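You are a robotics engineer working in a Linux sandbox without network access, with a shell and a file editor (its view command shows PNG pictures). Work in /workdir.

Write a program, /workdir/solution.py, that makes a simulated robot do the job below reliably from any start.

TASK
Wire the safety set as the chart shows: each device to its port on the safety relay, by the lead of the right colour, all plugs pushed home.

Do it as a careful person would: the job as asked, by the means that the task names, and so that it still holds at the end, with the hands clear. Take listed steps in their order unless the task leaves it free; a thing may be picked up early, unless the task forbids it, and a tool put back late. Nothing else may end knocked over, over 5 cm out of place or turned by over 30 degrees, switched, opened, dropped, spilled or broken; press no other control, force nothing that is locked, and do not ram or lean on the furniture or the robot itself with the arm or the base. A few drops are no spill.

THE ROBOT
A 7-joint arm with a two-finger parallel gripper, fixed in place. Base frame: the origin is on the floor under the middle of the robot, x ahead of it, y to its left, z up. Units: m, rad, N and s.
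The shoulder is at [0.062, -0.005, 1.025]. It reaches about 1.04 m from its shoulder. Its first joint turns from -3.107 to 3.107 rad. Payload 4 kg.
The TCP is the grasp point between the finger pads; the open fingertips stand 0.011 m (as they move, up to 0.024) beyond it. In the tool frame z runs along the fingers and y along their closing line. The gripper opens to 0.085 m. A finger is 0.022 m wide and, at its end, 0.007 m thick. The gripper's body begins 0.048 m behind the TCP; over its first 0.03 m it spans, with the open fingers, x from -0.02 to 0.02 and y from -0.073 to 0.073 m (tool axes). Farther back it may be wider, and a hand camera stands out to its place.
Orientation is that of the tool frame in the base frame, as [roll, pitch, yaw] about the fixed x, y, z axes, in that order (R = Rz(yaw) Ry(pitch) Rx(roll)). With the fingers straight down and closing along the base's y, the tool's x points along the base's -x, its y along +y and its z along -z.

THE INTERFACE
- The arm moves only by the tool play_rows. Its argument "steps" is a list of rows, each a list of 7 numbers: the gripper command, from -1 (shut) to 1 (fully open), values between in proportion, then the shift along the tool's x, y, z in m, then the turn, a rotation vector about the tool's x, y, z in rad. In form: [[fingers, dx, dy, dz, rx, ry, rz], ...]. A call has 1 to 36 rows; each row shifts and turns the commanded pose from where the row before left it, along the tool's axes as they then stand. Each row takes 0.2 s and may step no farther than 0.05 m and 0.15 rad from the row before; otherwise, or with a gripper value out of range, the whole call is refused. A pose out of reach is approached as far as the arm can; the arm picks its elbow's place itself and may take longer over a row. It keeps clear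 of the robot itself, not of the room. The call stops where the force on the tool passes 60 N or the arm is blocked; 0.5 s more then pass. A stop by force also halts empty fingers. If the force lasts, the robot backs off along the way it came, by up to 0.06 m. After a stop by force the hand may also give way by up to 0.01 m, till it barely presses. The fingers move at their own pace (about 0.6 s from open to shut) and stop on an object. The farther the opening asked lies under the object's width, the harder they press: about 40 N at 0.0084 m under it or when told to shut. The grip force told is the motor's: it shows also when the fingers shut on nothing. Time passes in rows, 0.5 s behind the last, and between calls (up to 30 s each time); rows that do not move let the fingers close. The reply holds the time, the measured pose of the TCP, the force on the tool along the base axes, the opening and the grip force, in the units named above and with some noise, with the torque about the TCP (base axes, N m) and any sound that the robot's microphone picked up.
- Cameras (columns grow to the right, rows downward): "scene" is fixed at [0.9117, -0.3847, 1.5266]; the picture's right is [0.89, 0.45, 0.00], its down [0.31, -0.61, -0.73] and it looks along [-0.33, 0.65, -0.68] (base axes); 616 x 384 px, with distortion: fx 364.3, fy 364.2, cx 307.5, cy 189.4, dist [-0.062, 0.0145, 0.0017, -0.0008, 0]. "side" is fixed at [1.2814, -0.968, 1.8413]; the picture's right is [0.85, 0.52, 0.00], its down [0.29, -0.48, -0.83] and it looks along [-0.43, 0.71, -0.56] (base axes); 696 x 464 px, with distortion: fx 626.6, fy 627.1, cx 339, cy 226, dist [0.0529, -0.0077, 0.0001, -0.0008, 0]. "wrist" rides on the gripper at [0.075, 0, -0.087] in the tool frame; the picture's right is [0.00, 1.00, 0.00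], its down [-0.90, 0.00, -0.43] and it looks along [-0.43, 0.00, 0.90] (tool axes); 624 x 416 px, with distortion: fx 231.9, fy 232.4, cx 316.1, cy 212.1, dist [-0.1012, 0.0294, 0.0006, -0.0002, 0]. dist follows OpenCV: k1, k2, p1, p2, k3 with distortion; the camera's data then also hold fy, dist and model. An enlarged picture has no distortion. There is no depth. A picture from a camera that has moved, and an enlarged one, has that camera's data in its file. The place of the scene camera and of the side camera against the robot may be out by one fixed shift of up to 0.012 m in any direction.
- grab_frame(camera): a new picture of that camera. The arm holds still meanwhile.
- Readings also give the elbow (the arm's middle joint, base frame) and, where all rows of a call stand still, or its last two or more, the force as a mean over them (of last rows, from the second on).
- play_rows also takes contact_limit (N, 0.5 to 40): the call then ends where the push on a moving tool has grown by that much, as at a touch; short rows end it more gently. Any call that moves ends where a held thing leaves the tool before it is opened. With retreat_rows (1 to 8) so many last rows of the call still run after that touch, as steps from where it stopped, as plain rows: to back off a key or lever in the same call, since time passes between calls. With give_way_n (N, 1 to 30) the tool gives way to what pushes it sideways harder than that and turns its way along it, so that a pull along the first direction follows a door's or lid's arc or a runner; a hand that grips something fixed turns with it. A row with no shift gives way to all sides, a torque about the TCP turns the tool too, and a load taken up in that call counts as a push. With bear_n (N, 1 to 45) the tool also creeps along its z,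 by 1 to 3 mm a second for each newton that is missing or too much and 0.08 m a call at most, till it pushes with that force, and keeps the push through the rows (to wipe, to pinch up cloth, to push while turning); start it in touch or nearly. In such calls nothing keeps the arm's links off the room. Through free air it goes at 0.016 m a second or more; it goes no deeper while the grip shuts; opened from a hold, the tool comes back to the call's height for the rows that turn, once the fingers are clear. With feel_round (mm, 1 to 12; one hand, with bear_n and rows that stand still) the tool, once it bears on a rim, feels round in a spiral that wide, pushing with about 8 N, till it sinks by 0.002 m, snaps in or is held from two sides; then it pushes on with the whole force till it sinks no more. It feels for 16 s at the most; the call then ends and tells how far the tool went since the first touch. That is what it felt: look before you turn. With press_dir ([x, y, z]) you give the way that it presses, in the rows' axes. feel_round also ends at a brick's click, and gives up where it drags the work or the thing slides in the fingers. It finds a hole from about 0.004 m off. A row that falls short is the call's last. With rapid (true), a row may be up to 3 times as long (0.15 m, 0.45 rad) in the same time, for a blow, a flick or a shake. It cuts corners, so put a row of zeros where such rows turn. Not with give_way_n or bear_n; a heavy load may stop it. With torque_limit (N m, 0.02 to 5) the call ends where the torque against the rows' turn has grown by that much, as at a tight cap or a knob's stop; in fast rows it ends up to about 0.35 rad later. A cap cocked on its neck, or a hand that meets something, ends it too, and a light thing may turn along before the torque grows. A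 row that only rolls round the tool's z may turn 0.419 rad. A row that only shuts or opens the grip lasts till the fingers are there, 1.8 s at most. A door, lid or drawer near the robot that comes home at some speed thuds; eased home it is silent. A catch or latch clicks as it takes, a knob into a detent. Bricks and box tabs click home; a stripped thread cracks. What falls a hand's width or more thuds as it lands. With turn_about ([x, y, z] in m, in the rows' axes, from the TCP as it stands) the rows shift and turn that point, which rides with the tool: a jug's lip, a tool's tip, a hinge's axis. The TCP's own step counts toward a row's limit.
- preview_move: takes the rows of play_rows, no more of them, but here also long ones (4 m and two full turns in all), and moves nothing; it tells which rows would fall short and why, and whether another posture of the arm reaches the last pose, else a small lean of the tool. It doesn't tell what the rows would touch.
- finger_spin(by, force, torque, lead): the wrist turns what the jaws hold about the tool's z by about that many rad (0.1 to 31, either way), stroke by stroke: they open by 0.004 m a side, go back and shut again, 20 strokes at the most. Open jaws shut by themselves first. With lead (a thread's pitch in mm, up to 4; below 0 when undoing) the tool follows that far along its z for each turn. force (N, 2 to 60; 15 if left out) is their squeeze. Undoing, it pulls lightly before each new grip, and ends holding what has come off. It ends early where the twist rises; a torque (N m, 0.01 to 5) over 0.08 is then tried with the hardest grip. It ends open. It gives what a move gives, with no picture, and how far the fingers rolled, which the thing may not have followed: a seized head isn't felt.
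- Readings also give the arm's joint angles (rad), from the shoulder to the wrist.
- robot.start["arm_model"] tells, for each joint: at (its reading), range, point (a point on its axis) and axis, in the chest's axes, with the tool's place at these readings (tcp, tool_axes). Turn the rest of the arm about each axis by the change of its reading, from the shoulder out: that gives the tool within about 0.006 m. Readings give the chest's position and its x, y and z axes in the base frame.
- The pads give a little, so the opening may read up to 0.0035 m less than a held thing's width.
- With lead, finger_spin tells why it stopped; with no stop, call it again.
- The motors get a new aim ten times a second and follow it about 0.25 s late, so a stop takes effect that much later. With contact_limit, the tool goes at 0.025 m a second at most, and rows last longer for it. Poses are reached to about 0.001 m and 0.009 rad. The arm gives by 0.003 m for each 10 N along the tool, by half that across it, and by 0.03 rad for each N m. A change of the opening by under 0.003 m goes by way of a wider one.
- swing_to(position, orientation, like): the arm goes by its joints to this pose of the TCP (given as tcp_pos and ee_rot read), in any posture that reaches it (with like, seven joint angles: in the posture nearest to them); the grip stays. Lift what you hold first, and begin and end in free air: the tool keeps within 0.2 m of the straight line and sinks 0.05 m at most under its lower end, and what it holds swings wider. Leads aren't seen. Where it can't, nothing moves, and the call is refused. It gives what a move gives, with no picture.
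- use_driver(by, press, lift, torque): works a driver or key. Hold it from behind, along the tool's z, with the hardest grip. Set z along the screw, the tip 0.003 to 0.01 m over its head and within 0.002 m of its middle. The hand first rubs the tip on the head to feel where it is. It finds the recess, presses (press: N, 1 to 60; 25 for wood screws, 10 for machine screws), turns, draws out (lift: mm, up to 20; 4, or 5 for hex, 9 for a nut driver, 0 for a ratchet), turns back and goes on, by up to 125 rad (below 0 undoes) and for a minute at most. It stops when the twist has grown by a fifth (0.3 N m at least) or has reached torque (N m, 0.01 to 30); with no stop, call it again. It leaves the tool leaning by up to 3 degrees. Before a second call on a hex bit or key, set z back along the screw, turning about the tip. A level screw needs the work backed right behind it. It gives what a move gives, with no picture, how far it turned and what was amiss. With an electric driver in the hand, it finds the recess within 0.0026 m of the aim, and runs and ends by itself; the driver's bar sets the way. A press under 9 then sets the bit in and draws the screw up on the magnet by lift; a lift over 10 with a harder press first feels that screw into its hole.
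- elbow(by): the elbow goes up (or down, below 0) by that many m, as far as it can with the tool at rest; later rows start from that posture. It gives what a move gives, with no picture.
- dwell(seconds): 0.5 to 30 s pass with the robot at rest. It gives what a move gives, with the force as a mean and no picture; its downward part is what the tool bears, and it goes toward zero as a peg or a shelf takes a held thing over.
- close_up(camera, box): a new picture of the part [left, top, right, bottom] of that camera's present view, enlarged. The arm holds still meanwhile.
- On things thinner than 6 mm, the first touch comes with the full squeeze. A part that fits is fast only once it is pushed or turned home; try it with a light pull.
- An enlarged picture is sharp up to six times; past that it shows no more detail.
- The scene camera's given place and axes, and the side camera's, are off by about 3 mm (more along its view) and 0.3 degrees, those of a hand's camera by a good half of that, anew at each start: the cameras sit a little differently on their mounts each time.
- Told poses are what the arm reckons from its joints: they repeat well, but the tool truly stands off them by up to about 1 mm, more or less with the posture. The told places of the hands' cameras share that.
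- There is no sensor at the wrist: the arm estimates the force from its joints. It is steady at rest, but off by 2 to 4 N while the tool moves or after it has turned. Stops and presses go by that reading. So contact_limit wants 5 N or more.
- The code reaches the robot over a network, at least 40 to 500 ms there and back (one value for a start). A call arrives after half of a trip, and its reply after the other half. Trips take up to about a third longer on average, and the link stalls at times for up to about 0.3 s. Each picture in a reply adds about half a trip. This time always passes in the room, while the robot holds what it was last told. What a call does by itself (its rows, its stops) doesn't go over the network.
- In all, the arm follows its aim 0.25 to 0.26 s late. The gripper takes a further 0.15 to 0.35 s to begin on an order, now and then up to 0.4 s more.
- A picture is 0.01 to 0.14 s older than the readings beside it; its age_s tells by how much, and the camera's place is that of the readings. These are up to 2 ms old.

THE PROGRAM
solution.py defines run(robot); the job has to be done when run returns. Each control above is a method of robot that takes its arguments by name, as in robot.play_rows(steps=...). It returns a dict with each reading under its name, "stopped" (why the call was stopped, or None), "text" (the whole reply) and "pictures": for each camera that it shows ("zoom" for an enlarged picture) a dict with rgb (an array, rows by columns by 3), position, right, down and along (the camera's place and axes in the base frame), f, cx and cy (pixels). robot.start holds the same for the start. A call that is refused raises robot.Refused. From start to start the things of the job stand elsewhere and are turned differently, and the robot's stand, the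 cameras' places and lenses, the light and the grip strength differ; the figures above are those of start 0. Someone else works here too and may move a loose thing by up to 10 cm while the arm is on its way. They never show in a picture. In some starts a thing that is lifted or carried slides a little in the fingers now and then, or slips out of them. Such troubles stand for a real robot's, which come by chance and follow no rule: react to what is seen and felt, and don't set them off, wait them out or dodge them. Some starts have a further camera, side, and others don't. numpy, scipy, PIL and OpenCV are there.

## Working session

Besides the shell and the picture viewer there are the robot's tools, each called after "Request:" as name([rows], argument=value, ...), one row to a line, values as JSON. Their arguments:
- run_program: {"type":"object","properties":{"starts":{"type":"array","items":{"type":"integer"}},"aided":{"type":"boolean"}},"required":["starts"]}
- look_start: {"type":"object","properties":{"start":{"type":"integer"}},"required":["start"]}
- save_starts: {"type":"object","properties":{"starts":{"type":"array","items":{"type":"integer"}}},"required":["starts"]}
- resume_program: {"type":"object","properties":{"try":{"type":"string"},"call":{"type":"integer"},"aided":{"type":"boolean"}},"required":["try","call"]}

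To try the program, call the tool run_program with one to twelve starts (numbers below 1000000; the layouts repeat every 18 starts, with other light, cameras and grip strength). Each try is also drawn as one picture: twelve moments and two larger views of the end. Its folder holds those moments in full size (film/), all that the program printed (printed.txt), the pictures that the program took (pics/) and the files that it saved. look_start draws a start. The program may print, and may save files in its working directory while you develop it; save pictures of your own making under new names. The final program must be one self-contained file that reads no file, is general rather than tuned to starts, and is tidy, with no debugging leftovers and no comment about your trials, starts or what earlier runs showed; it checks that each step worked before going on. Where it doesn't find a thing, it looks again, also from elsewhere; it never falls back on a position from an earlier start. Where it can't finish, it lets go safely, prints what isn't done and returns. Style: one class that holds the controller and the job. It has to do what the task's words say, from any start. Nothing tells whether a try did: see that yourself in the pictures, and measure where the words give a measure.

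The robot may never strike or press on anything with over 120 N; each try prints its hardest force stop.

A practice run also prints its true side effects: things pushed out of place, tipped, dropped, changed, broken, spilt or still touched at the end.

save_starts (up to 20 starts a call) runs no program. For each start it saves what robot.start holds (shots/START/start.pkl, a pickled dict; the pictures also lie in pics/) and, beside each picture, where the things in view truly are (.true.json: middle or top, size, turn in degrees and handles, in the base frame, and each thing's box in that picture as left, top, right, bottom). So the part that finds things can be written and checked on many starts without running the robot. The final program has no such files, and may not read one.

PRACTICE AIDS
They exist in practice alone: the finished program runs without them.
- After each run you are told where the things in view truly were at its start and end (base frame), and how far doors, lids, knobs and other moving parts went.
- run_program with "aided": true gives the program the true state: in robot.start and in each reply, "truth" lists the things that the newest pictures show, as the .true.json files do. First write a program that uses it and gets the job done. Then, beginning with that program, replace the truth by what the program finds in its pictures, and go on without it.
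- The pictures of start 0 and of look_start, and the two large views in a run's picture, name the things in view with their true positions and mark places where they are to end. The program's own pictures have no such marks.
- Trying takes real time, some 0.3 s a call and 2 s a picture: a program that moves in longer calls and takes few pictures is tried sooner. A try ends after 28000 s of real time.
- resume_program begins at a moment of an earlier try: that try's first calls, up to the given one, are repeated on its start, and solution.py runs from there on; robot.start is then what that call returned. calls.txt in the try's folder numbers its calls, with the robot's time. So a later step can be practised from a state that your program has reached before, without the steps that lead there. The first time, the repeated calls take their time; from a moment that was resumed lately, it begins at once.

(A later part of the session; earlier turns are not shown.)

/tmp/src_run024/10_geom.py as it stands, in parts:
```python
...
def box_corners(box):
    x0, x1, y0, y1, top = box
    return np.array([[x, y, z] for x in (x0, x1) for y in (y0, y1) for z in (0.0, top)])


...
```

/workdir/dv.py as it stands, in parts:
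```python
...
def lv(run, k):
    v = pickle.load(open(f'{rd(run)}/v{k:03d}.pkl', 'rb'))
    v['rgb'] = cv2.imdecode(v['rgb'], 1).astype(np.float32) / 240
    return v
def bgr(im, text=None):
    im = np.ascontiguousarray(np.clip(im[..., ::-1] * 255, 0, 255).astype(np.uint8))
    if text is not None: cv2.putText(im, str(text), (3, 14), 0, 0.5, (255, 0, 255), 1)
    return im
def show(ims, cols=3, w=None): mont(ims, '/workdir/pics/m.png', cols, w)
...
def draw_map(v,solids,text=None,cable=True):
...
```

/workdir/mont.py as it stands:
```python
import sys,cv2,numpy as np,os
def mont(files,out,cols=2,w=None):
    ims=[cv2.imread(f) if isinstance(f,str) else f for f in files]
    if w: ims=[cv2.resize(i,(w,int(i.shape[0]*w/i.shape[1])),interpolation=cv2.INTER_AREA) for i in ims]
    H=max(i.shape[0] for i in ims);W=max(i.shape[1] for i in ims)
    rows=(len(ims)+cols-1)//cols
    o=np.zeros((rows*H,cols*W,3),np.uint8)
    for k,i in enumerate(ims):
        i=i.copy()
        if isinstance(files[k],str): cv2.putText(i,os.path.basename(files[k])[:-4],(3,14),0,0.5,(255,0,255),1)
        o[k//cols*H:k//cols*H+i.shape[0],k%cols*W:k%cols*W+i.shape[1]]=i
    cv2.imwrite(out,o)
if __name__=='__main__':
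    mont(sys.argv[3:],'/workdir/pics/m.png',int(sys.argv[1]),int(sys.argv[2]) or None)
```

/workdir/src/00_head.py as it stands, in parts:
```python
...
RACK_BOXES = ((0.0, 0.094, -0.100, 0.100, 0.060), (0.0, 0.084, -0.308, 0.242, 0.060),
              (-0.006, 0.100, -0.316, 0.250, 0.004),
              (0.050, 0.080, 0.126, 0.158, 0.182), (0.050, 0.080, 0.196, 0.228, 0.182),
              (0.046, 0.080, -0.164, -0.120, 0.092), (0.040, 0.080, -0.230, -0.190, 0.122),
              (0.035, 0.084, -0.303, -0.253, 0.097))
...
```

```bash
cd /workdir; W=330 ./L 25 26
```

```text
 TOUCH
91 orange: pick(-0.08,0.19,1.6 c0.1) #28 first(-0.1 -0.21 1.0 0.0) h1.3 push-0.1
165 orange: pick(-0.09,0.10,1.2 c-1.0) #38 second(0.0) h0.5 push-0.1
217 red: pick(0.07,0.27,4.7 t0.15 cable-0.192 c1.0) park([-0.12 0.11] 4.71 0.57)
287 red: pick(-0.14,0.24,1.6 c1.0) #58 first(-0.1 -0.142 1.0 0.0) h1.7 push-0.5
360 red: NOGRIP pull(-0.142) !!380  heard: pop first(-0.1 -0.142 1.0 0.45) h-0.1 push-0.1
428 red: pick(-0.14,0.15,2.7 c1.0) #77 second(0.072) h2.3 push-0.2
493 blue: pick(0.19,0.40,-0.1 t0.2 c1.0) #87 fit0.77 first(-0.1 -0.036 1.0 0.0) h-1.2 push0.1
554 blue: pick(-0.07,0.14,0.7 cable0.064 c-1.0) ~2.3 ~14.7 h10.5 ~14.7 h-0.7 second(0.142) h-0.5 push-0.1
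608 yellow: pick(0.07,-0.39,0.5 cable0.074 c-1.0) park([-0.04 0.38] 2.75 1.07) regrip 0.074 ~2.3 ~14.7 h20.8 ~14.7 h-1.4 first(-0.1 0.036 1.0 1.0) h1. push-0.3
718 yellow: pick(-0.16,0.34,1.7 c-0.6) #115 second(0.212) h1.9 push0.1
768 green: pick(0.11,-0.48,5.9 t0.3 cable0.064 c-1.0) park([-0.04 0.38] 2.75 1.1) regrip 0.064 TOUCH
824 green: pick(0.23,0.29,-0.0 t0.2 c0.4) #129 first(-0.1 -0.072 -1.0 0.35) h0.8 push-0.8
877 green: pick(-0.10,-0.29,-0.8 c1.0) #135 second(-0.278) h0.6 push-0.5 insp#139 red 0.072 out-2.7 fit0.9 insp#140 orange -0.21 out0.9 fit0.62
927 red: NOGRIP pull(0.072) !!942  heard: pop second(0.072) h2.3 push0.3
956 orange: pick(-0.03,-0.22,-0.0 o24 c0.0 SHALLOW) not there 147 None
968 orange: pick(-0.07,-0.21,5.8 cable0.064 c1.0) !!990  heard: pop ~2.3 ~14.7 h18.2 ~14.7 h-1.2 second(-0.21) h-1.1 push3.0(no snap) h-0.9 push-0.6 insp#158 green -0.072 out-1.8 fit0.98 insp#159 red -0.142 out0.1 fit0.6 insp#159 green -0.278 out-2.6 fit0.92
1041 red: pick(-0.03,-0.15,-0.1 o24 c0.0 SHALLOW) not there 163 None
1052 green: NOGRIP pull(-0.278) !!1067  heard: pop second(-0.278) held#165 [ 0.3 -0.4 -0.2 -7.7 27.1] 0.73 push0.4
1082 red: pick(-0.03,-0.16,-0.0 o24 t0.1 c0.0 SHALLOW) not there 170 None
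1096 red: NOGRIP pull(0.072) !!1117  heard: pop !!1120  heard: thud, thud stopped in row 14: the held thing left the tool; the commanded pose is  lost 1120.9 [-0.0524 0.0758 0.4101]
1126 red: pick(-0.08,-0.06,4.4 o22 t-0.8 cable0.115 c1.0) !!1139  out of reach, approached as far as the arm can: row 1 missed 0.0
1160 red: NOGRIP
1170 red: NOGRIP
1180 red: pick(-0.07,-0.12,4.8 o16 cable0.055 c1.0) !!1202  heard: pop park([-0.04 0.38] 2.75 1.01) regrip 0.055 ~~ ~2.3 ~2.3
1269 red: slide#200red:[0.0055,0.0115] pick(0.09,0.44,5.7 o38 cable0.059 c-0.3) missed 0.0 slide#204red:[0.0058,0.0021]
1301 red: pick(0.21,0.39,4.4 o38 t-0.45 cable0.06 c-0.9) not there 205 [ 0.2241 0.3355 0.0021 -2.6662 0. ] slide#208red:[0.0005,-0.0184]
1319 red: NOGRIP
1329 red: pick(0.13,0.28,2.3 c-1.0) #214 first(-0.14 0.072 -1.0 0.27) h2.9 push-0.9
1386 red: pick(-0.18,-0.08,5.2 cable0.074 c1.0) ~~ ~2.3 ~2.3 missed 0.0023
1456 red: pick(-0.18,-0.08,5.2 cable0.069 c1.0) ~~ ~2.1 ~2.3 missed 0.0023
1522 red: pick(-0.19,-0.06,4.9 cable0.089 c1.0) ~~ ~2.3 ~2.3 missed 0.0023
1590 red: NOGRIP pull(0.072) !!1605  heard: pop first(-0.14 0.072 -1.0 0.83) h-1.6 push-0.0
1639 red: pick(-0.18,-0.07,5.0 cable0.089 c1.0) ~~ ~2.3 ~2.3 missed 0.0023
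1709 red: pick(-0.18,-0.07,5.1 cable0.124 c1.0) ~~ ~2.1 ~2.3 missed 0.0023
1778 red: pick(-0.19,-0.06,4.9 cable0.089 c1.0) ~~ ~2.3 ~2.3 missed 0.0023
1848 red: NOGRIP pull(0.072) !!1863  heard: pop first(-0.14 0.072 -1.0 1.21) h-0.4 push0.0
1895 red: pick(-0.18,-0.07,5.0 cable0.089 c1.0) ~~ ~2.3 ~2.3 missed 0.0023
1966 red: pick(-0.18,-0.07,5.0 cable0.069 c1.0) ~~ ~2.1 ~2.3 missed 0.0023
2038 red: pick(-0.19,-0.05,4.9 cable0.089 c1.0) ~~ ~2.3 ~2.3 missed 0.0023
2108 red: NOGRIP pull(0.072) !!2124  heard: pop first(-0.14 0.072 -1.0 1.57) h-0. push0.1 END 2161.8 ['red'] {'orange': (1), 'red': (24), 'blue': (0), 'yellow': np.in
```

```bash
cd /workdir; W=330 ./L 25 33 | head -40
```

```text
 TOUCH
81 orange: pick(-0.12,0.12,1.7 c0.2) #28 first(-0.1 -0.21 1.0 0.0) h-1.7 push-0.2
149 orange: pick(-0.08,0.10,1.1 c-1.0) #38 second(0.0) h0.6 push-0.6
193 red: pick(0.14,0.29,-0.2 t0.1 c1.0) #48 first(-0.1 -0.142 1.0 0.0) h1.2 push-1.0
254 red: pick(-0.03,-0.08,-0.3 t0.2 c-1.0) #58 second(0.072) h-0.3 push-0.4
295 blue: pick(0.07,0.39,-0.6 c1.0) #68 first(-0.1 -0.036 1.0 0.0) h0. push-0.8
344 blue: NOGRIP pull(-0.036) !!360  heard: pop first(-0.1 -0.036 1.0 0.45) h-1.4 push-0.5
396 blue: pick(-0.10,0.11,0.5 cable0.089 c-1.0) ~3.2 ~2.7 ~2.7 ~15.2 h18.7 ~14.4 h-0.9 second(0.142) h-1. push-0.6
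451 yellow: pick(0.10,-0.37,0.6 t0.6 cable0.192 c1.0) park([-0.12 0.44] 1.57 0.92) slide#98yellow:[0.0043,-0.0114]
506 yellow: NOGRIP
523 yellow: pick(-0.05,0.26,-2.9 cable0.06 c0.7) park([-0.04 0.41] 2.75 0.95) regrip 0.06 ~~ ~3.2 ~3.2 slide#109yellow:[0.0124,-0.0147]
603 yellow: pick(-0.04,0.32,1.3 o38 cable0.06 c-1.0) not there 110 [-0.0226 0.2719 0.0021 1.9604 0. ] !!615  heard: thud, thud
622 green: pick(0.00,-0.47,-0.3 t0.2 c-1.0) #118 first(-0.1 -0.072 -1.0 0.0) h0.5 push-1.1
678 green: NOGRIP pull(-0.072) !!695  heard: pop first(-0.1 -0.072 -1.0 0.45) h-0.7 push-1.0
732 green: pick(-0.12,-0.20,5.7 cable0.114 c1.0) ~~ ~2.7 ~15.2 h17.4 ~14.9 h-1.2 second(-0.278) h-1.4 push-0.7
791 yellow: NOGRIP
820 yellow: NOGRIP
848 yellow: NOGRIP
875 yellow: NOGRIP
903 yellow: NOGRIP
931 yellow: NOGRIP
959 yellow: NOGRIP
987 yellow: NOGRIP
1015 yellow: NOGRIP
1044 yellow: NOGRIP
1073 yellow: NOGRIP
1103 yellow: NOGRIP
1132 yellow: NOGRIP
1160 yellow: NOGRIP
1190 yellow: NOGRIP
1218 yellow: NOGRIP
1247 yellow: NOGRIP
1276 yellow: NOGRIP
1304 yellow: NOGRIP
1331 yellow: NOGRIP
1359 yellow: NOGRIP
1388 yellow: NOGRIP
1416 yellow: NOGRIP
1444 yellow: NOGRIP
1473 yellow: NOGRIP
```

```bash
cd /workdir; for s in 18 19 29 27 30 21; do echo == $s; W=260 ./L 25 $s; done
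```

```text
== 18
 TOUCH
88 orange: pick(-0.10,0.24,1.7 c-0.0) #30 first(-0.1 -0.21 1.0 0.05) h1.2 push-0.5
160 orange: pick(-0.10,0.12,1.5 c-0.6) #42 second(0.0) h0.8 push-0.1
212 red: pick(0.04,0.28,4.7 t0.15 cable-0.192 c1.0) park([-0.12 0.11] 4.71 0.61)
277 red: pick(-0.15,0.29,2.3 c1.0) #66 first(-0.1 -0.142 1.0 0.0) h-0.2 push-0.0
353 red: pick(-0.08,0.14,1.6 c1.0) #78 second(0.072) h2. push-0.2
407 blue: pick(0.16,0.39,-0.1 t0.3 c1.0) #90 fit0.79 first(-0.1 -0.036 1.0 0.0) h0.2 push3.3(no snap) h-2. push3.5(no snap) h-1.2 push4.5(no snap) park([0. 0.44] 2.36 1.02) regrip 0.0 TOUCH held#94 None 0.6 ~8.1 ~0.0
532 blue: pick(0.03,0.41,2.2 c-1.0) #104 first(-0.1 0.142 -1.0 1.0) h1.6 push-0.7
595 blue: pick(-0.12,-0.11,4.6 o26 cable0.094 c0.4) ~~ ~8.8 ~14.3 h6.7 ~14.8 h3.3 second(-0.036) h3.1 push-0.4
679 yellow: pick(-0.06,-0.36,-0.6 c1.0) #126 first(-0.1 0.036 1.0 0.0) h-1.1 push0.2
733 yellow: pick(-0.10,0.29,1.4 c-0.1) #134 second(0.212) h1.2 push-0.4
779 green: pick(0.02,-0.47,0.4 t0.45 cable0.059 c-1.0) park([-0.04 0.38] 2.75 1.15) regrip 0.059 ~~ ~3.1 ~3.1
860 green: pick(0.11,0.36,0.0 t0.1 c0.2) #148 first(-0.1 -0.072 -1.0 0.23) h-0.6 push-0.6
910 green: pick(-0.10,-0.33,-0.4 c1.0) #154 second(-0.278) h-0.7 push-0.4 END 961.7 [] {'orange': (0), 'red': (1), 'blue': (1), 'yellow': (0),
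== 19
 TOUCH
86 orange: pick(-0.10,0.23,1.5 c-0.0) #28 first(-0.1 -0.21 1.0 0.04) h1.3 push-0.6
153 orange: pick(-0.11,0.10,1.3 c-1.0) #38 second(0.0) h0.9 push-0.6
203 red: pick(0.13,0.31,-0.2 c0.5) #50 first(-0.1 -0.142 1.0 0.02) h-0.1 push-0.5
266 red: pick(-0.09,-0.16,0.2 cable0.084 c0.9) !!285  heard: pop ~~ ~2.8 ~2.8 missed 0.0028
339 red: pick(-0.12,-0.11,5.9 cable0.074 c-0.9) ~~ ~2.8 ~2.8 missed 0.0028
423 red: NOGRIP pull(-0.142) insp#78 red -0.142 out-4.1 fit0.14
462 blue: pick(-0.02,0.37,-0.3 c1.0) #88 first(-0.1 -0.036 1.0 0.0) h-0.6 push-0.3
516 blue: pick(-0.08,0.12,0.5 cable0.064 c-1.0) ~2.8 ~14.7 h9.5 ~14.5 h-0.3 second(0.142) h0.2 push-0.6
567 yellow: pick(0.02,-0.39,-0.2 c1.0) #110 first(-0.1 0.036 1.0 0.0) h-0.5 push-0.1
626 yellow: pick(-0.06,0.21,0.6 cable0.084 c-1.0) ~3.2 ~7.1 ~14.7 h14.8 ~14.7 h4.7 second(0.212) h5.2 push-1.0
682 green: pick(0.03,-0.49,0.4 c-1.0) #132 first(-0.1 -0.072 -1.0 0.0) h0.7 push-1.2
734 green: NOGRIP pull(-0.072) !!749  heard: pop first(-0.1 -0.072 -1.0 0.45) h-0.1 push-0.4
784 green: pick(-0.10,-0.35,-1.3 c0.4) #147 second(-0.278) h-1.2 push-0.5
821 red: pick(-0.18,-0.12,-2.9 cable-0.192 c1.0) park([-0.12 -0.37] 3.14 0.73)
873 red: pick(0.14,-0.38,-0.2 t0.3 c-0.7) #161 first(-0.1 0.072 -1.0 0.97) h-4.2 TOUCH push10.5(no snap) h-4.7 push-0.4
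929 red: pick(-0.10,-0.15,4.8 cable0.124 c0.1) ~~ ~2.3 ~2.3 missed 0.0023
993 red: pick(-0.10,-0.15,4.8 cable0.089 c0.2) ~~ ~2.3 ~2.3 missed 0.0023
1056 red: pick(-0.16,-0.17,2.7 o24 c0.0 SHALLOW) #176 second(-0.142) h-0.1 push-1.2 insp#180 green -0.072 out0.5 fit0.57
1120 green: pick(-0.07,-0.08,0.5 cable0.059 c-1.0) !!1139  heard: pop ~2.8 ~14.5 h11.3 ~14.7 h-0.7 second(-0.072) h-1.5 push-1.4 END 1181.0 [] {'orange': (0), 'red': (6), 'blue': (0), 'yellow': (0)
== 29
 TOUCH [[0.0, 0.0, 0.85, 0.0, 0.0], [0.0, 0.0, 0.0, 0.0, 0.95], [1.0, 0.0, 0.0, 0.0, 0.0], [0.0, 1.0, 0.0,  [[0.49, 0.97, 0.65, 0.53, 0.5], [0.74, 0.48, 0.5, 0.99, 0.42], [0.98, 0.45, 0.59, 0.65, 0.34], [0.63 [[0.82, 0.48, 0.53, 0.37, 0.42], [0.61, 0.8, 0.43, 
101 orange: pick(-0.13,-0.16,-1.6 c0.2) #28 first(-0.1 -0.21 1.0 0.0) h1.8 push-0.3
169 orange: pick(-0.11,0.10,1.4 c-0.8) #38 second(0.0) h2. push-0.6
222 red: pick(0.19,0.31,0.6 c1.0) #48 first(-0.1 -0.142 1.0 0.0) h-0.1 push-0.4
290 red: NOGRIP pull(-0.142) !!310  heard: pop first(-0.1 -0.142 1.0 0.45) h-0.3 push-0.2
357 red: NOGRIP pull(-0.142) !!377  heard: pop first(-0.1 -0.142 1.0 0.9) h0.4 push-0.1
424 red: NOGRIP pull(-0.142) !!442  heard: pop first(-0.1 -0.142 1.0 1.35) h0.1 push-0.2
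489 blue: pick(0.04,0.43,-0.4 c1.0) #85 first(-0.1 -0.036 1.0 0.0) h0.4 push-0.8
548 blue: pick(-0.08,0.16,0.9 cable0.064 c-1.0) ~2.8 ~14.7 h17.5 ~14.7 h-0.2 second(0.142) h0.3 push-1.0
605 yellow: pick(0.15,-0.39,-0.3 t0.3 c0.5) #103 first(-0.1 0.036 1.0 0.0) h-1.9 push-0.1
667 yellow: pick(-0.05,0.21,0.7 t0.1 cable0.044 c-1.0) ~14.5 h16.7 ~14.7 h-0.7 second(0.212) h-0.7 push-0.4
718 green: pick(-0.05,-0.43,0.1 c-1.0) #121 first(-0.1 -0.072 -1.0 0.0) h0.8 push-0.7
771 green: pick(-0.07,-0.34,-1.2 c0.5) #127 second(-0.278) h0.3 push-0.3
807 red: pick(-0.11,0.01,0.6 cable0.109 c-1.0) ~~ ~2.8 ~15.2 h21.9 ~14.7 h1. second(0.072) h1. push-0.4 END 887.4 [] {'orange': (0), 'red': (3), 'blue': (0), 'yellow': (0),
== 27
 TOUCH
97 orange: pick(-0.13,-0.16,-1.6 c-0.2) #28 first(-0.1 -0.21 1.0 0.17) h-1.4 push-0.1
169 orange: pick(-0.12,0.10,1.3 c-1.0) #38 second(0.0) h-0.6 push-0.6
230 red: pick(0.09,0.34,-0.2 c-0.9) #50 first(-0.1 0.072 -1.0 0.84) h0.2 push-0.3
309 red: pick(-0.10,-0.21,-1.1 o24 c0.0 SHALLOW) #62 second(-0.142) h-5.3 push1.2(no snap) insp#64 red -0.142 out-2. fit0.94
364 blue: pick(0.05,0.43,-0.1 c0.8) #72 first(-0.1 -0.036 1.0 0.0) h-0. push-0.7
425 blue: pick(-0.06,0.17,0.9 cable0.084 c-1.0) ~3.2 ~2.9 ~14.8 h21.3 ~14.8 h-1.2 second(0.142) h-1.5 push-0.9
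491 yellow: pick(0.18,-0.40,-0.4 t0.2 c0.7) #94 first(-0.1 0.036 1.0 0.0) h0.8 push-0.7
552 yellow: pick(-0.05,0.21,0.7 t0.1 cable0.064 c-1.0) ~2.9 ~14.8 h10.5 ~14.8 h3.2 second(0.212) h3.1 push-1.1
609 green: pick(-0.03,-0.44,-0.1 c-1.0) #112 first(-0.1 -0.072 -1.0 0.0) h0.7 push-0.5
663 green: pick(-0.09,-0.23,5.7 o22 cable0.079 c1.0) ~3.2 ~3.2 ~14.8 h9.1 ~14.8 h-0. second(-0.278) h0.6 push-0.7 insp#125 red -0.142 out-2.4 fit0.89
729 red: NOGRIP pull(-0.142) second(-0.142) h-0.2 push0.5 insp#129 blue 0.142 out-2.1 fit0.87
772 blue: NOGRIP pull(0.142) !!787  heard: pop second(0.142) h2.5 push-1.0 END 823.0 [] {'orange': (0), 'red': (0), 'blue': (0), 'yellow': (0),
== 30
 TOUCH
102 orange: pick(-0.12,-0.17,-1.8 c-0.1) #28 first(-0.1 -0.21 1.0 0.06) h1.2 push-0.4
176 orange: pick(-0.12,0.10,1.2 c-1.0) #38 second(0.0) h1.4 push-1.0
232 red: pick(0.14,0.36,0.3 t0.4 c-1.0) #48 first(-0.1 0.072 -1.0 0.84) h-0.9 push0.3
310 red: pick(-0.11,-0.21,-1.2 o24 c0.0 SHALLOW) #58 second(-0.142) h-1.4 push-0.6
370 blue: pick(-0.01,0.41,0.2 t0.1 c1.0) #68 first(-0.1 -0.036 1.0 0.0) h0.6 push-0.8
430 blue: NOGRIP pull(-0.036) !!451  heard: pop first(-0.1 -0.036 1.0 0.45) h-0.2 push-0.9
492 blue: pick(-0.07,0.17,0.9 cable0.059 c-1.0) ~2.4 ~14.9 h14.5 ~14.4 h-1.2 second(0.142) h-0.9 push-1.3
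550 yellow: pick(0.08,-0.41,-0.3 c1.0) #93 first(-0.1 0.036 1.0 0.0) h0.5 push-1.0
612 yellow: pick(-0.07,0.28,1.1 c-0.3) #101 second(0.212) h0.5 push-1.1
664 green: pick(0.08,-0.47,0.1 t0.1 c-1.0) #109 first(-0.1 -0.072 -1.0 0.0) h0.6 push-0.8
720 green: pick(-0.09,-0.23,5.8 cable0.149 c1.0) ~~ ~9.2 ~14.9 h12.6 ~14.9 h6.2 ~14.9 h6.1 ~14.9 h5.2 ~14.9 h4.9 second(-0.278) h5.4 push-1.4 insp#125 red -0.142 out-2.2 fit0.83
817 red: NOGRIP pull(-0.142) !!832  heard: pop second(-0.142) h2.7 push-0.8 END 868.8 [] {'orange': (0), 'red': (0), 'blue': (1), 'yellow': (0),
== 21
 TOUCH
105 orange: pick(-0.07,0.14,1.6 c0.0) #30 first(-0.1 -0.21 1.0 0.0) h2. push-0.1
184 orange: pick(-0.08,0.10,1.1 c-1.0) #42 second(0.0) h0.4 push-0.3
244 red: pick(0.17,0.34,0.2 t0.3 c-1.0) #54 first(-0.1 0.072 -1.0 0.89) h-2.6 push-0.6
325 red: pick(-0.10,-0.21,-1.1 o24 c0.0 SHALLOW) #66 second(-0.142) h-1.4 push-0.3
388 blue: pick(0.06,0.43,0.3 t0.2 c1.0) #78 fit0.68 first(-0.1 -0.036 1.0 0.0) h-0.8 push0.3
456 blue: NOGRIP pull(-0.036) !!477  heard: pop first(-0.1 -0.036 1.0 0.45) h1. push-0.9
523 blue: pick(-0.07,0.14,0.7 cable0.059 c-1.0) ~2.4 ~14.9 h15.7 ~14.4 h-0.7 second(0.142) h-0.6 push-0.3
587 yellow: pick(-0.03,-0.39,-0.2 c1.0) #109 first(-0.1 0.036 1.0 0.0) h-0.6 push-0.2
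648 yellow: pick(-0.05,0.21,0.6 cable0.084 c-1.0) ~2.9 ~7.7 ~14.4 h6.6 ~14.9 h-0.7 second(0.212) h-0.3 push-0.7
710 green: pick(0.08,-0.51,0.1 t0.45 cable0.064 c-1.0) park([-0.04 0.38] 2.75 1.17) regrip 0.064 ~~ ~1.9 ~1.9
804 green: pick(0.09,0.33,-0.7 t0.1 c-0.5) #133 first(-0.1 -0.072 -1.0 0.0) h0.8 push-0.4
860 green: pick(-0.10,-0.23,5.7 cable0.094 c1.0) ~2.4 ~2.4 ~2.4 ~14.9 h16.1 ~15.6 h-3.7 second(-0.278) h-3.9 push0.1 insp#146 green -0.278 out-1.9 fit0.87 END 942.2 [] {'orange': (0), 'red': (0), 'blue': (1), 'yellow': (0),
```

```bash
cd /workdir; cat dv.py | head -40; python3 dv.py "(25,26)" 2 700 139 140 158 159; grep -n "inspect" runs/025_start26/log.txt | sed -n 10,45p
```

```text
import pickle, glob, os, sys, cv2, numpy as np
np.set_printoptions(precision=4, suppress=True, linewidth=200)
from solution import *
from mont import mont
def rd(n): return '/workdir/runs/%03d_start%d' % n if isinstance(n, tuple) else glob.glob(f'/workdir/runs/{n:03d}_*')[0]
def lv(run, k):
    v = pickle.load(open(f'{rd(run)}/v{k:03d}.pkl', 'rb'))
    v['rgb'] = cv2.imdecode(v['rgb'], 1).astype(np.float32) / 240
    return v
def bgr(im, text=None):
    im = np.ascontiguousarray(np.clip(im[..., ::-1] * 255, 0, 255).astype(np.uint8))
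    if text is not None: cv2.putText(im, str(text), (3, 14), 0, 0.5, (255, 0, 255), 1)
    return im
def show(ims, cols=3, w=None): mont(ims, '/workdir/pics/m.png', cols, w)
def draw_fit(v,pose,text=None):
    import solution
    im=bgr(v['rgb'],text)
    for L in project(v,plug_edges(pose,v['eye'])):
        cv2.polylines(im,[np.round(np.nan_to_num(L)*8).astype(np.int32)],False,(0,255,0),1,cv2.LINE_AA,3)
    f,c,m=solution.DBG
    for p,k in zip(f.reshape(-1,2),c.ravel()):
        if np.isfinite(p).all(): cv2.circle(im,tuple(np.round(p).astype(int).tolist()),1,(255,0,255) if k else (255,255,0),-1)
    return im
COL=dict(red=(0,0,255),orange=(0,140,255),yellow=(0,230,230),green=(0,180,0),blue=(255,80,0))
def draw_map(v,solids,text=None,cable=True):
    im=bgr(sample(v,bench_points(0.006))*0.7+0.2)
    maps=lead_maps(v,solids)
    px=lambda p:tuple(np.round(cells(p)[::-1]).astype(int).tolist())
    for c,m in maps.items():
        im[m>0]=COL[c]
    for c,m in maps.items():
        for p in find_plugs(m): cv2.arrowedLine(im,px(p[:3]-.014*heading(p[3])),px(p[:3]+.036*heading(p[3])),(0,0,0),2)
        if cable:
          for p in find_cable(m): cv2.line(im,px(p[:3]-.004*heading(p[3]+1.57)),px(p[:3]+.004*heading(p[3]+1.57)),(0,0,0),1)
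    im=np.ascontiguousarray(im[::-1,::-1])
    if text is not None: cv2.putText(im, str(text), (3, 24), 0, 0.8, (255, 0, 255), 2)
    return im
if __name__ == '__main__':
    run = eval(sys.argv[1]); show([bgr(lv(run, int(k))['rgb'], k) for k in sys.argv[4:]], int(sys.argv[2]), int(sys.argv[3]) or None)
411:  inspect 131 green -0.072 [  0.5   0.3   0.3  -7.2 -30.5] 0.98
435:  inspect 137 green -0.278 [ 0.1 -0.3  0.2 -1.6 -5.7] 0.97
440:  inspect 138 yellow 0.212 [ 0.4  0.3  0.1  4.8 -4. ] 0.86
441:  inspect 138 blue 0.142 [ 0.4  0.3 -0.1  1.1 -4.8] 0.86
443:  inspect 139 yellow 0.036 [  0.4   0.2   0.1   4.6 -27.9] 1.0
444:  inspect 139 blue -0.036 [ 0.5 -0.1 -0.3  4.8 -3.4] 0.95
445:  inspect 139 red 0.072 [  -2.7    0.2    0.   194.  -382.5] 0.9
446:  inspect 139 orange 0.0 [  0.1  -0.2   0.3  -2.4 -12.9] 0.89
447:  inspect 139 green -0.072 [ 1.1 -0.7 -0.6 -4.9  5.9] 0.87
449:  inspect 140 red -0.142 [  0.3   0.    0.1   3.  -23.4] 0.87
450:  inspect 140 orange -0.21 [  0.9   0.   -0.2   9.5 -12.6] 0.62
451:  inspect 140 green -0.278 [ 0.8 -0.2 -0.3  7.  -0.2] 0.89
472:  inspect 143 red 0.072 [ -0.2  -0.2   0.1  -1.2 -14.8] 0.97
520:  inspect 156 orange -0.21 [ 0.1 -0.3  0.4 -6.5 11.5] 0.97
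525:  inspect 157 yellow 0.212 [ 0.3  0.3  0.1  3.3 -1.4] 0.84
526:  inspect 157 blue 0.142 [ 0.2  0.1  0.  -2.1 -3.6] 0.86
528:  inspect 158 yellow 0.036 [  0.2   0.5   0.2   2.6 -15.9] 0.92
529:  inspect 158 blue -0.036 [ 0.5  0.1 -0.6  4.2 17.3] 0.92
530:  inspect 158 red 0.072 [ 0.2  0.9 -0.  25.8 -9.6] 0.95
531:  inspect 158 orange 0.0 [ 0.3  0.5 -0.1 13.3 38.9] 0.89
532:  inspect 158 green -0.072 [ -1.8   1.6   0.1 -53.5 -50.8] 0.98
534:  inspect 159 red -0.142 [  0.1  -0.2   0.2  -9.1 -19.5] 0.6
535:  inspect 159 orange -0.21 [ 0.6  0.1 -0.   7.3  3.2] 0.86
536:  inspect 159 green -0.278 [  -2.6    1.5    0.1  -36.5 -144.4] 0.92
567:  inspect 166 green -0.278 [ 0.2 -0.4 -0.1  1.  -4.5] 0.95
736:  inspect 216 red 0.072 [ 0.6  0.2 -0.2  0.7 19.8] 1.0
889:  inspect 231 red 0.072 [  0.5  -0.1  -0.1   1.6 -23.9] 0.95
1044:  inspect 246 red 0.072 [  0.3   0.3  -0.1   1.1 -26.9] 0.95
1205:  inspect 261 red 0.072 [ 0.3  0.1 -0.3  5.1 24.6] 0.98
```

View /workdir/pics/m.png

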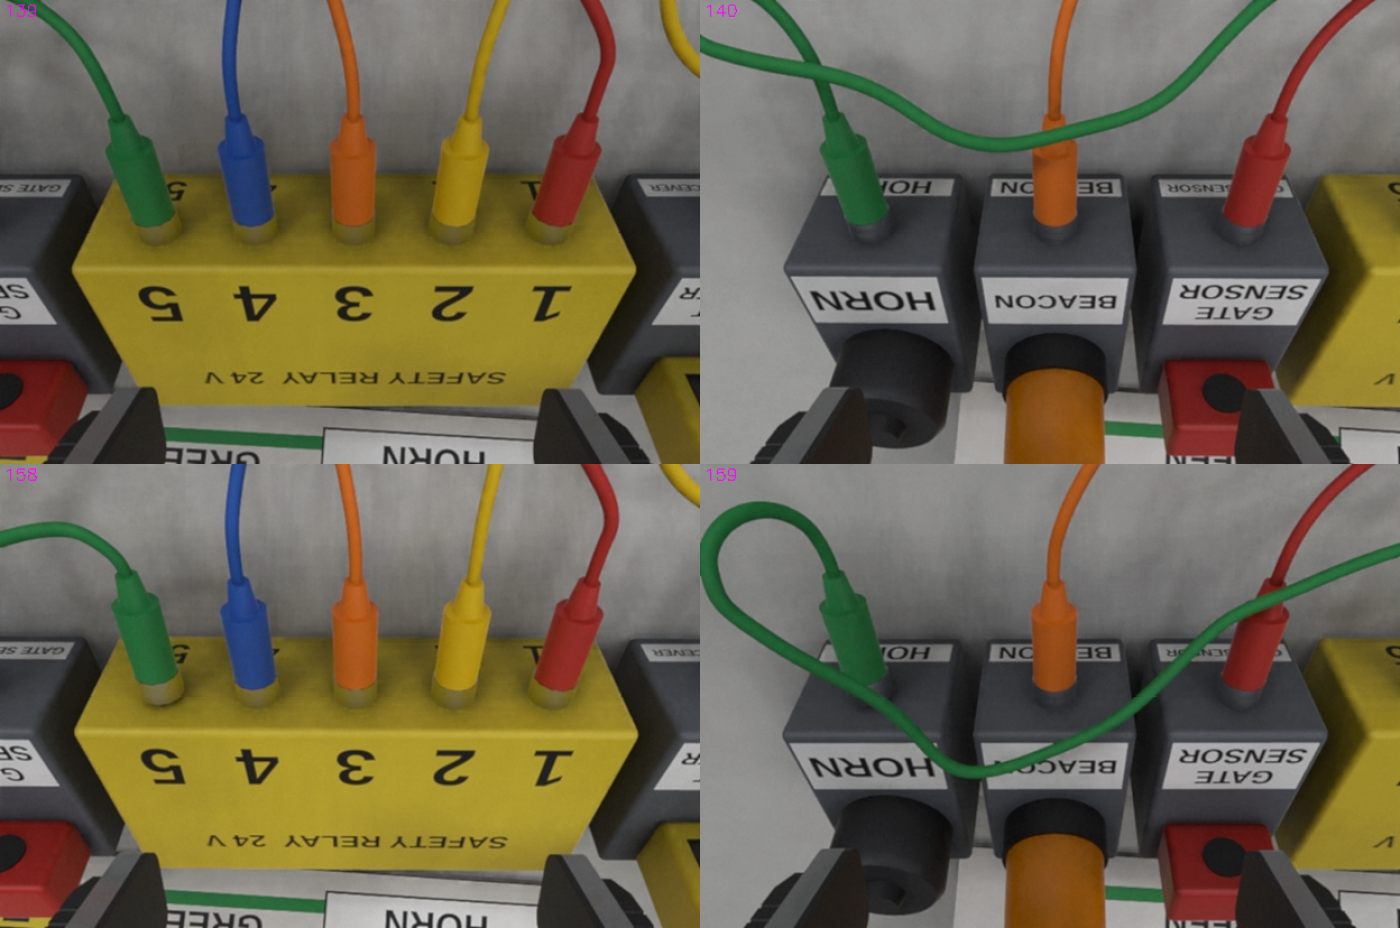

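```bash
cd /workdir; awk '/^pick 53[0-9]/,/^pick 6/' runs/025_start33/log.txt | cut -c1-210 | head -60; ls runs/025_start33/film | head -20; cat runs/025_start33/calls.txt | sed -n 300,345p | cut -c1-150
```

```text
00_0s.png
01_75s.png
02_206s.png
03_380s.png
04_596s.png
05_770s.png
06_984s.png
07_1158s.png
08_1273s.png
09_1356s.png
10_1470s.png
11_1531s.png
300 525.5 s grab_frame
301 527.1 s play_rows
302 527.1 s grab_frame
303 528.6 s dwell
304 528.6 s grab_frame
305 535.2 s play_rows
306 536.7 s elbow
307 538.9 s play_rows
308 538.9 s close_up
309 540.2 s play_rows
310 541.7 s play_rows
311 543.5 s play_rows
312 548.2 s play_rows
313 554.0 s play_rows
314 560.2 s play_rows
315 562.0 s play_rows
316 563.9 s play_rows
317 565.1 s play_rows
318 567.6 s play_rows
319 570.9 s play_rows
320 574.3 s play_rows
321 577.7 s play_rows
322 581.2 s play_rows
323 584.8 s play_rows
324 588.3 s play_rows
325 591.5 s play_rows
326 592.5 s play_rows
327 594.4 s play_rows
328 595.8 s play_rows
329 595.8 s grab_frame
330 598.4 s play_rows
331 603.3 s play_rows
332 603.3 s grab_frame
333 605.0 s dwell
334 605.0 s grab_frame
335 608.1 s play_rows
336 610.3 s play_rows
337 610.3 s close_up
338 610.8 s grab_frame
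339 613.5 s play_rows
340 615.5 s play_rows
341 615.5 s grab_frame
342 617.0 s dwell
343 617.1 s grab_frame
344 622.7 s play_rows
345 622.7 s grab_frame
```

```bash
cd /workdir; cat runs/02[2-5]_*/log.txt | grep "  push" | awk '{print $5, $6}' | sort -k2,2 -k1,1n | awk '{a[$2]=a[$2]" "$1} END{for(k in a) print k, a[k]}' | fold -w 220; for f in runs/02[2-5]_*/log.txt; do grep -B1 "push.*False" $f | grep -v "^--" | sed -E 's/J \[[^]]*\]//' | cut -c1-140 | paste - - | sed "s|^|${f:5:11}|" | awk '{$1=$1};1' | cut -c1-230; done
```

```text
True  -1.6 -1.6 -1.4 -1.4 -1.4 -1.4 -1.4 -1.3 -1.3 -1.3 -1.3 -1.3 -1.2 -1.2 -1.2 -1.2 -1.2 -1.2 -1.2 -1.2 -1.2 -1.2 -1.2 -1.2 -1.1 -1.1 -1.1 -1.1 -1.1 -1.1 -1.1 -1.1 -1.1 -1.0 -1.0 -1.0 -1.0 -1.0 -1.0 -1.0 -1.0 -1.0 -1.0
 -1.0 -1.0 -1.0 -1.0 -1.0 -0.9 -0.9 -0.9 -0.9 -0.9 -0.9 -0.9 -0.9 -0.9 -0.8 -0.8 -0.8 -0.8 -0.8 -0.8 -0.8 -0.8 -0.8 -0.8 -0.8 -0.8 -0.8 -0.8 -0.8 -0.8 -0.8 -0.8 -0.8 -0.8 -0.7 -0.7 -0.7 -0.7 -0.7 -0.7 -0.7 -0.7 -0.7 -0.7
 -0.7 -0.7 -0.7 -0.7 -0.7 -0.7 -0.7 -0.7 -0.7 -0.7 -0.7 -0.7 -0.7 -0.7 -0.7 -0.7 -0.7 -0.7 -0.7 -0.7 -0.7 -0.7 -0.6 -0.6 -0.6 -0.6 -0.6 -0.6 -0.6 -0.6 -0.6 -0.6 -0.6 -0.6 -0.6 -0.6 -0.6 -0.6 -0.6 -0.6 -0.6 -0.6 -0.6 -0.6
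 -0.6 -0.6 -0.6 -0.6 -0.6 -0.6 -0.6 -0.6 -0.6 -0.6 -0.6 -0.6 -0.6 -0.6 -0.6 -0.6 -0.5 -0.5 -0.5 -0.5 -0.5 -0.5 -0.5 -0.5 -0.5 -0.5 -0.5 -0.5 -0.5 -0.5 -0.5 -0.5 -0.5 -0.5 -0.5 -0.5 -0.5 -0.5 -0.5 -0.5 -0.5 -0.5 -0.5 -0.5
 -0.5 -0.5 -0.5 -0.5 -0.5 -0.5 -0.5 -0.5 -0.5 -0.5 -0.5 -0.5 -0.5 -0.5 -0.5 -0.5 -0.5 -0.5 -0.5 -0.5 -0.5 -0.4 -0.4 -0.4 -0.4 -0.4 -0.4 -0.4 -0.4 -0.4 -0.4 -0.4 -0.4 -0.4 -0.4 -0.4 -0.4 -0.4 -0.4 -0.4 -0.4 -0.4 -0.4 -0.4
 -0.4 -0.4 -0.4 -0.4 -0.4 -0.4 -0.4 -0.4 -0.4 -0.4 -0.4 -0.4 -0.4 -0.4 -0.3 -0.3 -0.3 -0.3 -0.3 -0.3 -0.3 -0.3 -0.3 -0.3 -0.3 -0.3 -0.3 -0.3 -0.3 -0.3 -0.3 -0.3 -0.3 -0.3 -0.3 -0.3 -0.3 -0.3 -0.3 -0.3 -0.3 -0.3 -0.3 -0.3
 -0.3 -0.3 -0.3 -0.3 -0.3 -0.2 -0.2 -0.2 -0.2 -0.2 -0.2 -0.2 -0.2 -0.2 -0.2 -0.2 -0.2 -0.2 -0.2 -0.2 -0.2 -0.2 -0.2 -0.2 -0.2 -0.2 -0.2 -0.1 -0.1 -0.1 -0.1 -0.1 -0.1 -0.1 -0.1 -0.1 -0.1 -0.1 -0.1 -0.1 -0.1 -0.1 -0.1 -0.1
 -0.1 -0.1 -0.1 -0.1 -0.1 -0.1 -0.1 -0.1 -0.1 -0.1 -0.1 -0.1 -0.0 -0.0 -0.0 -0.0 -0.0 -0.0 -0.0 0.0 0.0 0.0 0.0 0.0 0.1 0.1 0.1 0.1 0.1 0.1 0.1 0.1 0.2 0.2 0.2 0.2 0.2 0.3 0.3 0.3 0.3 0.3 0.3 0.4 0.4 0.4 0.4 0.4 0.4 0.5 
0.5 0.5 0.6 0.6 0.6 0.6 0.7 0.7 0.8 1.0 4.0
False  -4.1 1.2 1.7 1.9 2.4 2.6 2.7 2.9 3.0 3.3 3.5 4.5 6.0 6.4 6.6 7.6 8.6 9.3 10.5 11.2 14.6
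022_start22 . 60 323.9 [-0.0324 -0.1415 0.0558] err [-17.5 0.6 0.4] ang [ 0.006 -0.079 -0.004] F [-1.1 -0.4 -0.1] gap 0.0144 stopped in row 10: push red -0.142 short 11.2 False
022_start22 . 130 779.6 [-0.0311 -0.0716 0.0559] err [-9.6 -0.4 -0.6] ang [-0.009 0.26 0.013] F [-13.2 -1.2 5. ] gap 0.0149 push green -0.072 short 2.6 False
022_start24 . 106 553.1 [-0.0264 -0.0359 0.061 ] err [-8.2 -0.5 2.1] ang [ 0.017 -0.099 -0.003] F [-1.6 0.8 -0.3] gap 0.0147 stopped in row 12: th push blue -0.036 short 2.4 False
022_start24 . 170 977.0 [-0.0276 -0.0709 0.0611] err [-7.8 0.4 1. ] ang [-0.009 0.04 -0.007] F [-17.7 2.3 7.5] gap 0.0147 push green -0.072 short 1.7 False
022_start25 . 109 670.9 [-0.032 0.0364 0.0552] err [-8.8 0.5 -0.8] ang [-0.001 0.356 -0.001] F [-18.3 -0.1 4.5] gap 0.0148 push yellow 0.036 short 2.7 False
022_start32 . 90 470.4 [-0.0295 0.0005 0.0587] err [-7.7 0.6 0.6] ang [-0.005 -0.117 -0.005] F [-16.9 2.3 1.6] gap 0.0147 push orange 0.0 short 1.9 False
023_start36 . 43 188.3 [-0.0318 0.0008 0.058 ] err [-14.8 0.5 0.8] ang [ 0.001 -0.19 0.007] F [-1.8 0.8 1. ] gap 0.0148 stopped in row 10: push orange 0.0 short 9.3 False
023_start36 . 78 434.1 [-0.032 0.0733 0.058 ] err [-14.7 0.6 -0.2] ang [ 0.004 -0.19 -0.007] F [-2.5 -1.1 0.9] gap 0.0148 stopped in row 10: push red 0.072 short 8.6 False
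023_start36 . 91 510.6 [-0.0323 -0.0351 0.0538] err [-12.1 1. 1. ] ang [ 0.002 0.382 -0.009] F [0.7 1. 0.7] gap 0.0148 stopped in row 10: the push blue -0.036 short 6.6 False
023_start36 . 93 525.5 [-0.0405 -0.0356 0.0518] err [-20.4 0.2 -0.7] ang [ 0.002 0.382 -0.002] F [-0.8 0.5 0.7] gap 0.0148 stopped in row 8: t push blue -0.036 short 14.6 False
023_start39 . 55 297.5 [-0.0321 0.0711 0.0553] err [-9.5 0.5 -0.9] ang [-0.005 0.264 0. ] F [-16.8 -1.5 3.5] gap 0.0147 push red 0.072 short 2.9 False
024_start45 . 120 778.5 [-0.0391 0.2118 0.0502] err [-1.3 0.6 -0.5] ang [ 0.021 0.222 -0.001] F [-2.9 -0.9 -2.1] gap 0.0149 push yellow 0.212 short -4.1 False
024_start62 . 126 639.4 [-0.0327 -0.073 0.0559] err [-12.3 -0.2 -0.4] ang [-0.005 0.431 -0.006] F [-2.5 -0.1 2.3] gap 0.0147 stopped in row 11: push green -0.072 short 6.4 False
024_start62 . 127 649.1 [-0.0315 -0.0731 0.056 ] err [-12.2 0.1 -2. ] ang [-0.007 0.417 -0.001] F [-20.2 1.4 4.8] gap 0.0147 push green -0.072 short 6.0 False
024_start62 . 128 657.5 [-0.0337 -0.0728 0.0546] err [-13.2 0.1 -1.6] ang [ 0.002 0.443 -0.01 ] F [-0.4 -0.9 1.8] gap 0.0147 stopped in row 12: push green -0.072 short 7.6 False
025_start18 . 91 455.9 [-0.0315 -0.0355 0.0555] err [-9.3 0.2 -2. ] ang [ 0.009 0.256 -0.002] F [-17.8 -1.3 4. ] gap 0.0148 push blue -0.036 short 3.3 False
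025_start18 . 92 464.7 [-0.0295 -0.0354 0.0574] err [-9.5 -0.8 -1.3] ang [ 0.007 0.249 -0.004] F [-16.1 -0.3 3.5] gap 0.0148 push blue -0.036 short 3.5 False
025_start18 . 93 472.8 [-0.0318 -0.0357 0.0548] err [-10.1 0.4 -3. ] ang [0.005 0.281 0.003] F [-19.4 -0.4 0.5] gap 0.0148 push blue -0.036 short 4.5 False
025_start19 . 162 918.8 [-0.0354 0.0727 0.0582] err [-16.4 0.4 -0.4] ang [0.004 0.286 0.003] F [ 1.3 -0.3 -0.3] gap 0.0147 stopped in row 10: th push red 0.072 short 10.5 False
025_start26 . 154 1010.4 [-0.0242 -0.2099 0.0548] err [-8.4 -0.3 0.9] ang [ 0.002 -0.028 -0.004] F [-18.8 1.3 8.6] gap 0.0145 push orange -0.21 short 3.0 False
025_start27 . 63 344.0 [-0.0184 -0.1429 0.0588] err [-6.4 0.5 -0.9] ang [ 0.015 -0.023 0.003] F [-11.9 2.8 0.5] gap 0.0155 push red -0.142 short 1.2 False
```

```bash
cd /workdir; awk '/^pick 52[0-9]/,/^pick 62/' runs/025_start33/log.txt | sed -E 's/J \[[^]]*\]//' | cut -c1-170 | head -60
```

```text
pick 528.6 yellow [-0.051   0.2575  0.0021 -2.9055] 0.028 0.0 0.0 0.06 0.716 0.0
  . 105 535.2 [-0.0507  0.2571  0.3095] err [ 0.2 -0.4 -0.5] ang [ 3.379  0.002 -0.001] F [-0.8 -0.2  0.9] gap 0.0281 
  . 105 536.7 [-0.0507  0.257   0.3099] err None ang [ 3.379  0.002 -0.001] F [-0.3  1.3  0.7] gap 0.0281 
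  elbow 1.15 0.79
  . 105 538.9 [-0.0519  0.2575  0.0637] err [-0.9 -0.  -0.4] ang [ 3.379  0.003 -0.003] F [0.3 0.8 1.5] gap 0.0281 
  . 106 540.2 [-0.0495  0.2581  0.0428] err [0.4 0.2 0.7] ang [ 3.379 -0.005  0.   ] F [-0.7  1.3  1.7] gap 0.0281 
  . 106 541.7 [-0.05    0.2582  0.0237] err [-0.1  0.2 -0.4] ang [ 3.379  0.    -0.002] F [ 0.5 -1.1  0. ] gap 0.0281 
  . 106 543.5 [-0.0499  0.2581  0.0242] err [ 0.1 -0.1  0.5] ang [ 3.379  0.    -0.002] F [ 0.6 -1.3  0.7] gap 0.0027 
  . 106 548.2 [-0.101   0.2563  0.4497] err [-1.  -1.8 -0.3] ang [3.366 0.057 0.024] F [-0.4 -0.1 -1.1] gap 0.0027 
park 548.2 yellow [-0.04  0.41] 2.75 0.95
  . 106 554.0 [0.2744 0.2812 0.3331] err [-0.1  1.5 -0.6] ang [2.749 0.671 0.197] F [-2.2 -0.6 -3. ] gap 0.0027 
  . 106 560.2 [-0.0399  0.409   0.0495] err [ 0.1 -1.  -0.5] ang [ 2.747 -0.001 -0.001] F [ 0.4 -1.   1. ] gap 0.0027 
  regrip 0.06
  . 106 562.0 [-0.0401  0.4093  0.0241] err [-0.1  0.3 -0.4] ang [ 2.749 -0.001 -0.001] F [ 0.8 -1.3  0.1] gap 0.0027 
  . 106 563.9 [-0.0401  0.4093  0.0242] err [0.  0.  0.1] ang [ 2.749 -0.001 -0.001] F [ 1.  -1.4  0.4] gap 0.0276 
  . 106 565.1 [-0.0401  0.4093  0.0242] err [-0.1  0.3 -0.3] ang [ 2.749 -0.001 -0.001] F [ 0.   0.  -0.1] gap 0.0276 
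  . 106 567.6 [-0.04    0.4094  0.0243] err [0.1 0.1 0.1] ang [ 2.747 -0.001 -0.001] F [-1.   1.  -0.5] gap 0.0036 
  . 106 570.9 [-0.0574  0.4168  0.0251] err None ang [ 2.747  0.003 -0.002] F [-1.8  2.  -0.6] gap 0.0032 
  stroke 0.0032
  . 106 574.3 [-0.0747  0.4235  0.025 ] err None ang [ 2.749  0.003 -0.003] F [-0.9  1.1  0.2] gap 0.0032 
  stroke 0.0032
  . 106 577.7 [-0.0916  0.431   0.0254] err None ang [ 2.749  0.004 -0.002] F [-1.4  0.7 -0.7] gap 0.0032 
  stroke 0.0032
  . 106 581.2 [-0.1089  0.4377  0.0252] err None ang [ 2.749  0.001 -0.002] F [-2.5  1.1 -0.6] gap 0.0032 
  stroke 0.0032
  . 106 584.8 [-0.1266  0.4451  0.025 ] err None ang [ 2.75   0.001 -0.002] F [-0.7  0.1 -1.1] gap 0.0032 
  stroke 0.0032
  . 106 588.3 [-0.1442  0.4524  0.0252] err None ang [ 2.745  0.003 -0.002] F [-1.3  1.1 -1.6] gap 0.0032 
  stroke 0.0032
  . 106 591.5 [-0.1614  0.4592  0.0252] err None ang [ 2.745  0.004 -0.002] F [-1.1  1.6  0. ] gap 0.0032 
  stroke 0.0032
  . 106 592.5 [-0.1614  0.4592  0.0252] err [0. 0. 0.] ang [ 2.745  0.004 -0.002] F [-0.   0.1  0. ] gap 0.0032 
  . 106 594.4 [-0.1614  0.4593  0.0252] err [0.1 0.1 0. ] ang [ 2.745  0.004 -0.002] F [ 0.2 -0.2  0. ] gap 0.0281 
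  . 106 595.8 [-0.1612  0.4594  0.0757] err [0.1 0.1 0.5] ang [ 2.745  0.004 -0.002] F [-0.2  0.6 -0.7] gap 0.0281 
T 107 595.8 y-0.16,0.53 y0.05,0.30 b-0.02,0.14 b-0.02,-0.04 r-0.02,0.07 r-0.02,-0.14 o-0.02,-0.21 o-0.02,-0.00 g0.01,-0.47 g-0.01,-0.52
  . 107 598.4 [-0.1602  0.4593  0.3084] err [ 1.  -0.1 -1.6] ang [ 2.745  0.004 -0.002] F [-0.2  0.1 -0.8] gap 0.0281 
  . 107 603.3 [0.0219 0.354  0.3104] err [ 0.7 -0.2  0.4] ang [0.495 0.091 0.053] F [ 1.6 -0.7  0.5] gap 0.0281 
watch 109 605.0 [0.05 0.37] ['yellow'] {'yellow': array([ 0.0124, -0.0147])}
STEP 605.0 yellow 
grip 605.0 yellow True
pick 605.0 yellow [-0.045   0.3201  0.0021  1.3274] 0.038 0.0 0.0 0.06 -1.0 0.0
  . 109 608.1 [-0.0456  0.3201  0.3098] err [-0.6  0.  -0.2] ang [ 1.328  0.003 -0.003] F [-0.4 -0.  -0.9] gap 0.038 
  . 109 610.3 [-0.0459  0.3203  0.0643] err [-0.9  0.2  0.2] ang [1.326 0.    0.003] F [ 1.   0.6 -1.2] gap 0.038 
  not there 110 [-0.0226  0.2719  0.0021  1.9604  0.    ]
T 111 610.3 y-0.02,0.39 y0.07,0.37 b-0.02,0.14 b-0.02,-0.04 r-0.02,0.07 r-0.02,-0.14 o-0.02,-0.21 o-0.02,-0.00 g0.01,-0.47 g-0.01,-0.52
  . 111 613.5 [-0.0443  0.3203  0.3091] err [ 1.7  0.  -0.9] ang [1.326 0.    0.003] F [-0.7  0.3  0.1] gap 0.038 
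  . 111 615.5 [-0.0788  0.4093  0.3102] err [-0.2 -0.3  0.2] ang [0.656 0.001 0.002] F [ 1.3 -1.2 -0.8] gap 0.038  heard: thud, thud
watch 113 617.0 [-0.09  0.4 ] [] 
  . 113 622.7 [-0.0979 -0.4471  0.3114] err [-5.4 -0.2  1.4] ang [-0.822  0.066 -0.079] F [2.7 1.1 1.3] gap 0.038 
watch 115 624.2 [-0.07 -0.47] ['green'] 
STEP 624.2 green 
  . 115 626.4 [-0.0927 -0.4468  0.3107] err [-0.2  0.3  0.7] ang [-0.812  0.077 -0.082] F [2.8 0.1 0.3] gap 0.038 
watch 117 627.9 [-0.07 -0.47] ['green'] 
grip 627.9 green True
pick 627.9 green [ 0.003  -0.4681  0.0078 -0.3116] 0.028 0.2 0.0 0.0 -1.0 0.0
```

```bash
cd /workdir; cat > v.py <<'EOF'
# v.py "(run,start)" cols width k... : top-down maps of views
import sys
from dv import *
run = eval(sys.argv[1]); ims = []
for k in sys.argv[4:]:
    v = lv(run, int(k.rstrip('r')))
    ims.append(bgr(v['rgb'], k) if k.endswith('r') else draw_map(v, [box_corners(b) for b in RACK_BOXES], f"{k} t{v['t']:.0f}", False))
show(ims, int(sys.argv[2]), int(sys.argv[3]) or None)
EOF
python3 v.py "(25,33)" 3 520 104r 105r 106r 107r 108r 109r 110r 108 109
```

```text
(no output)
```

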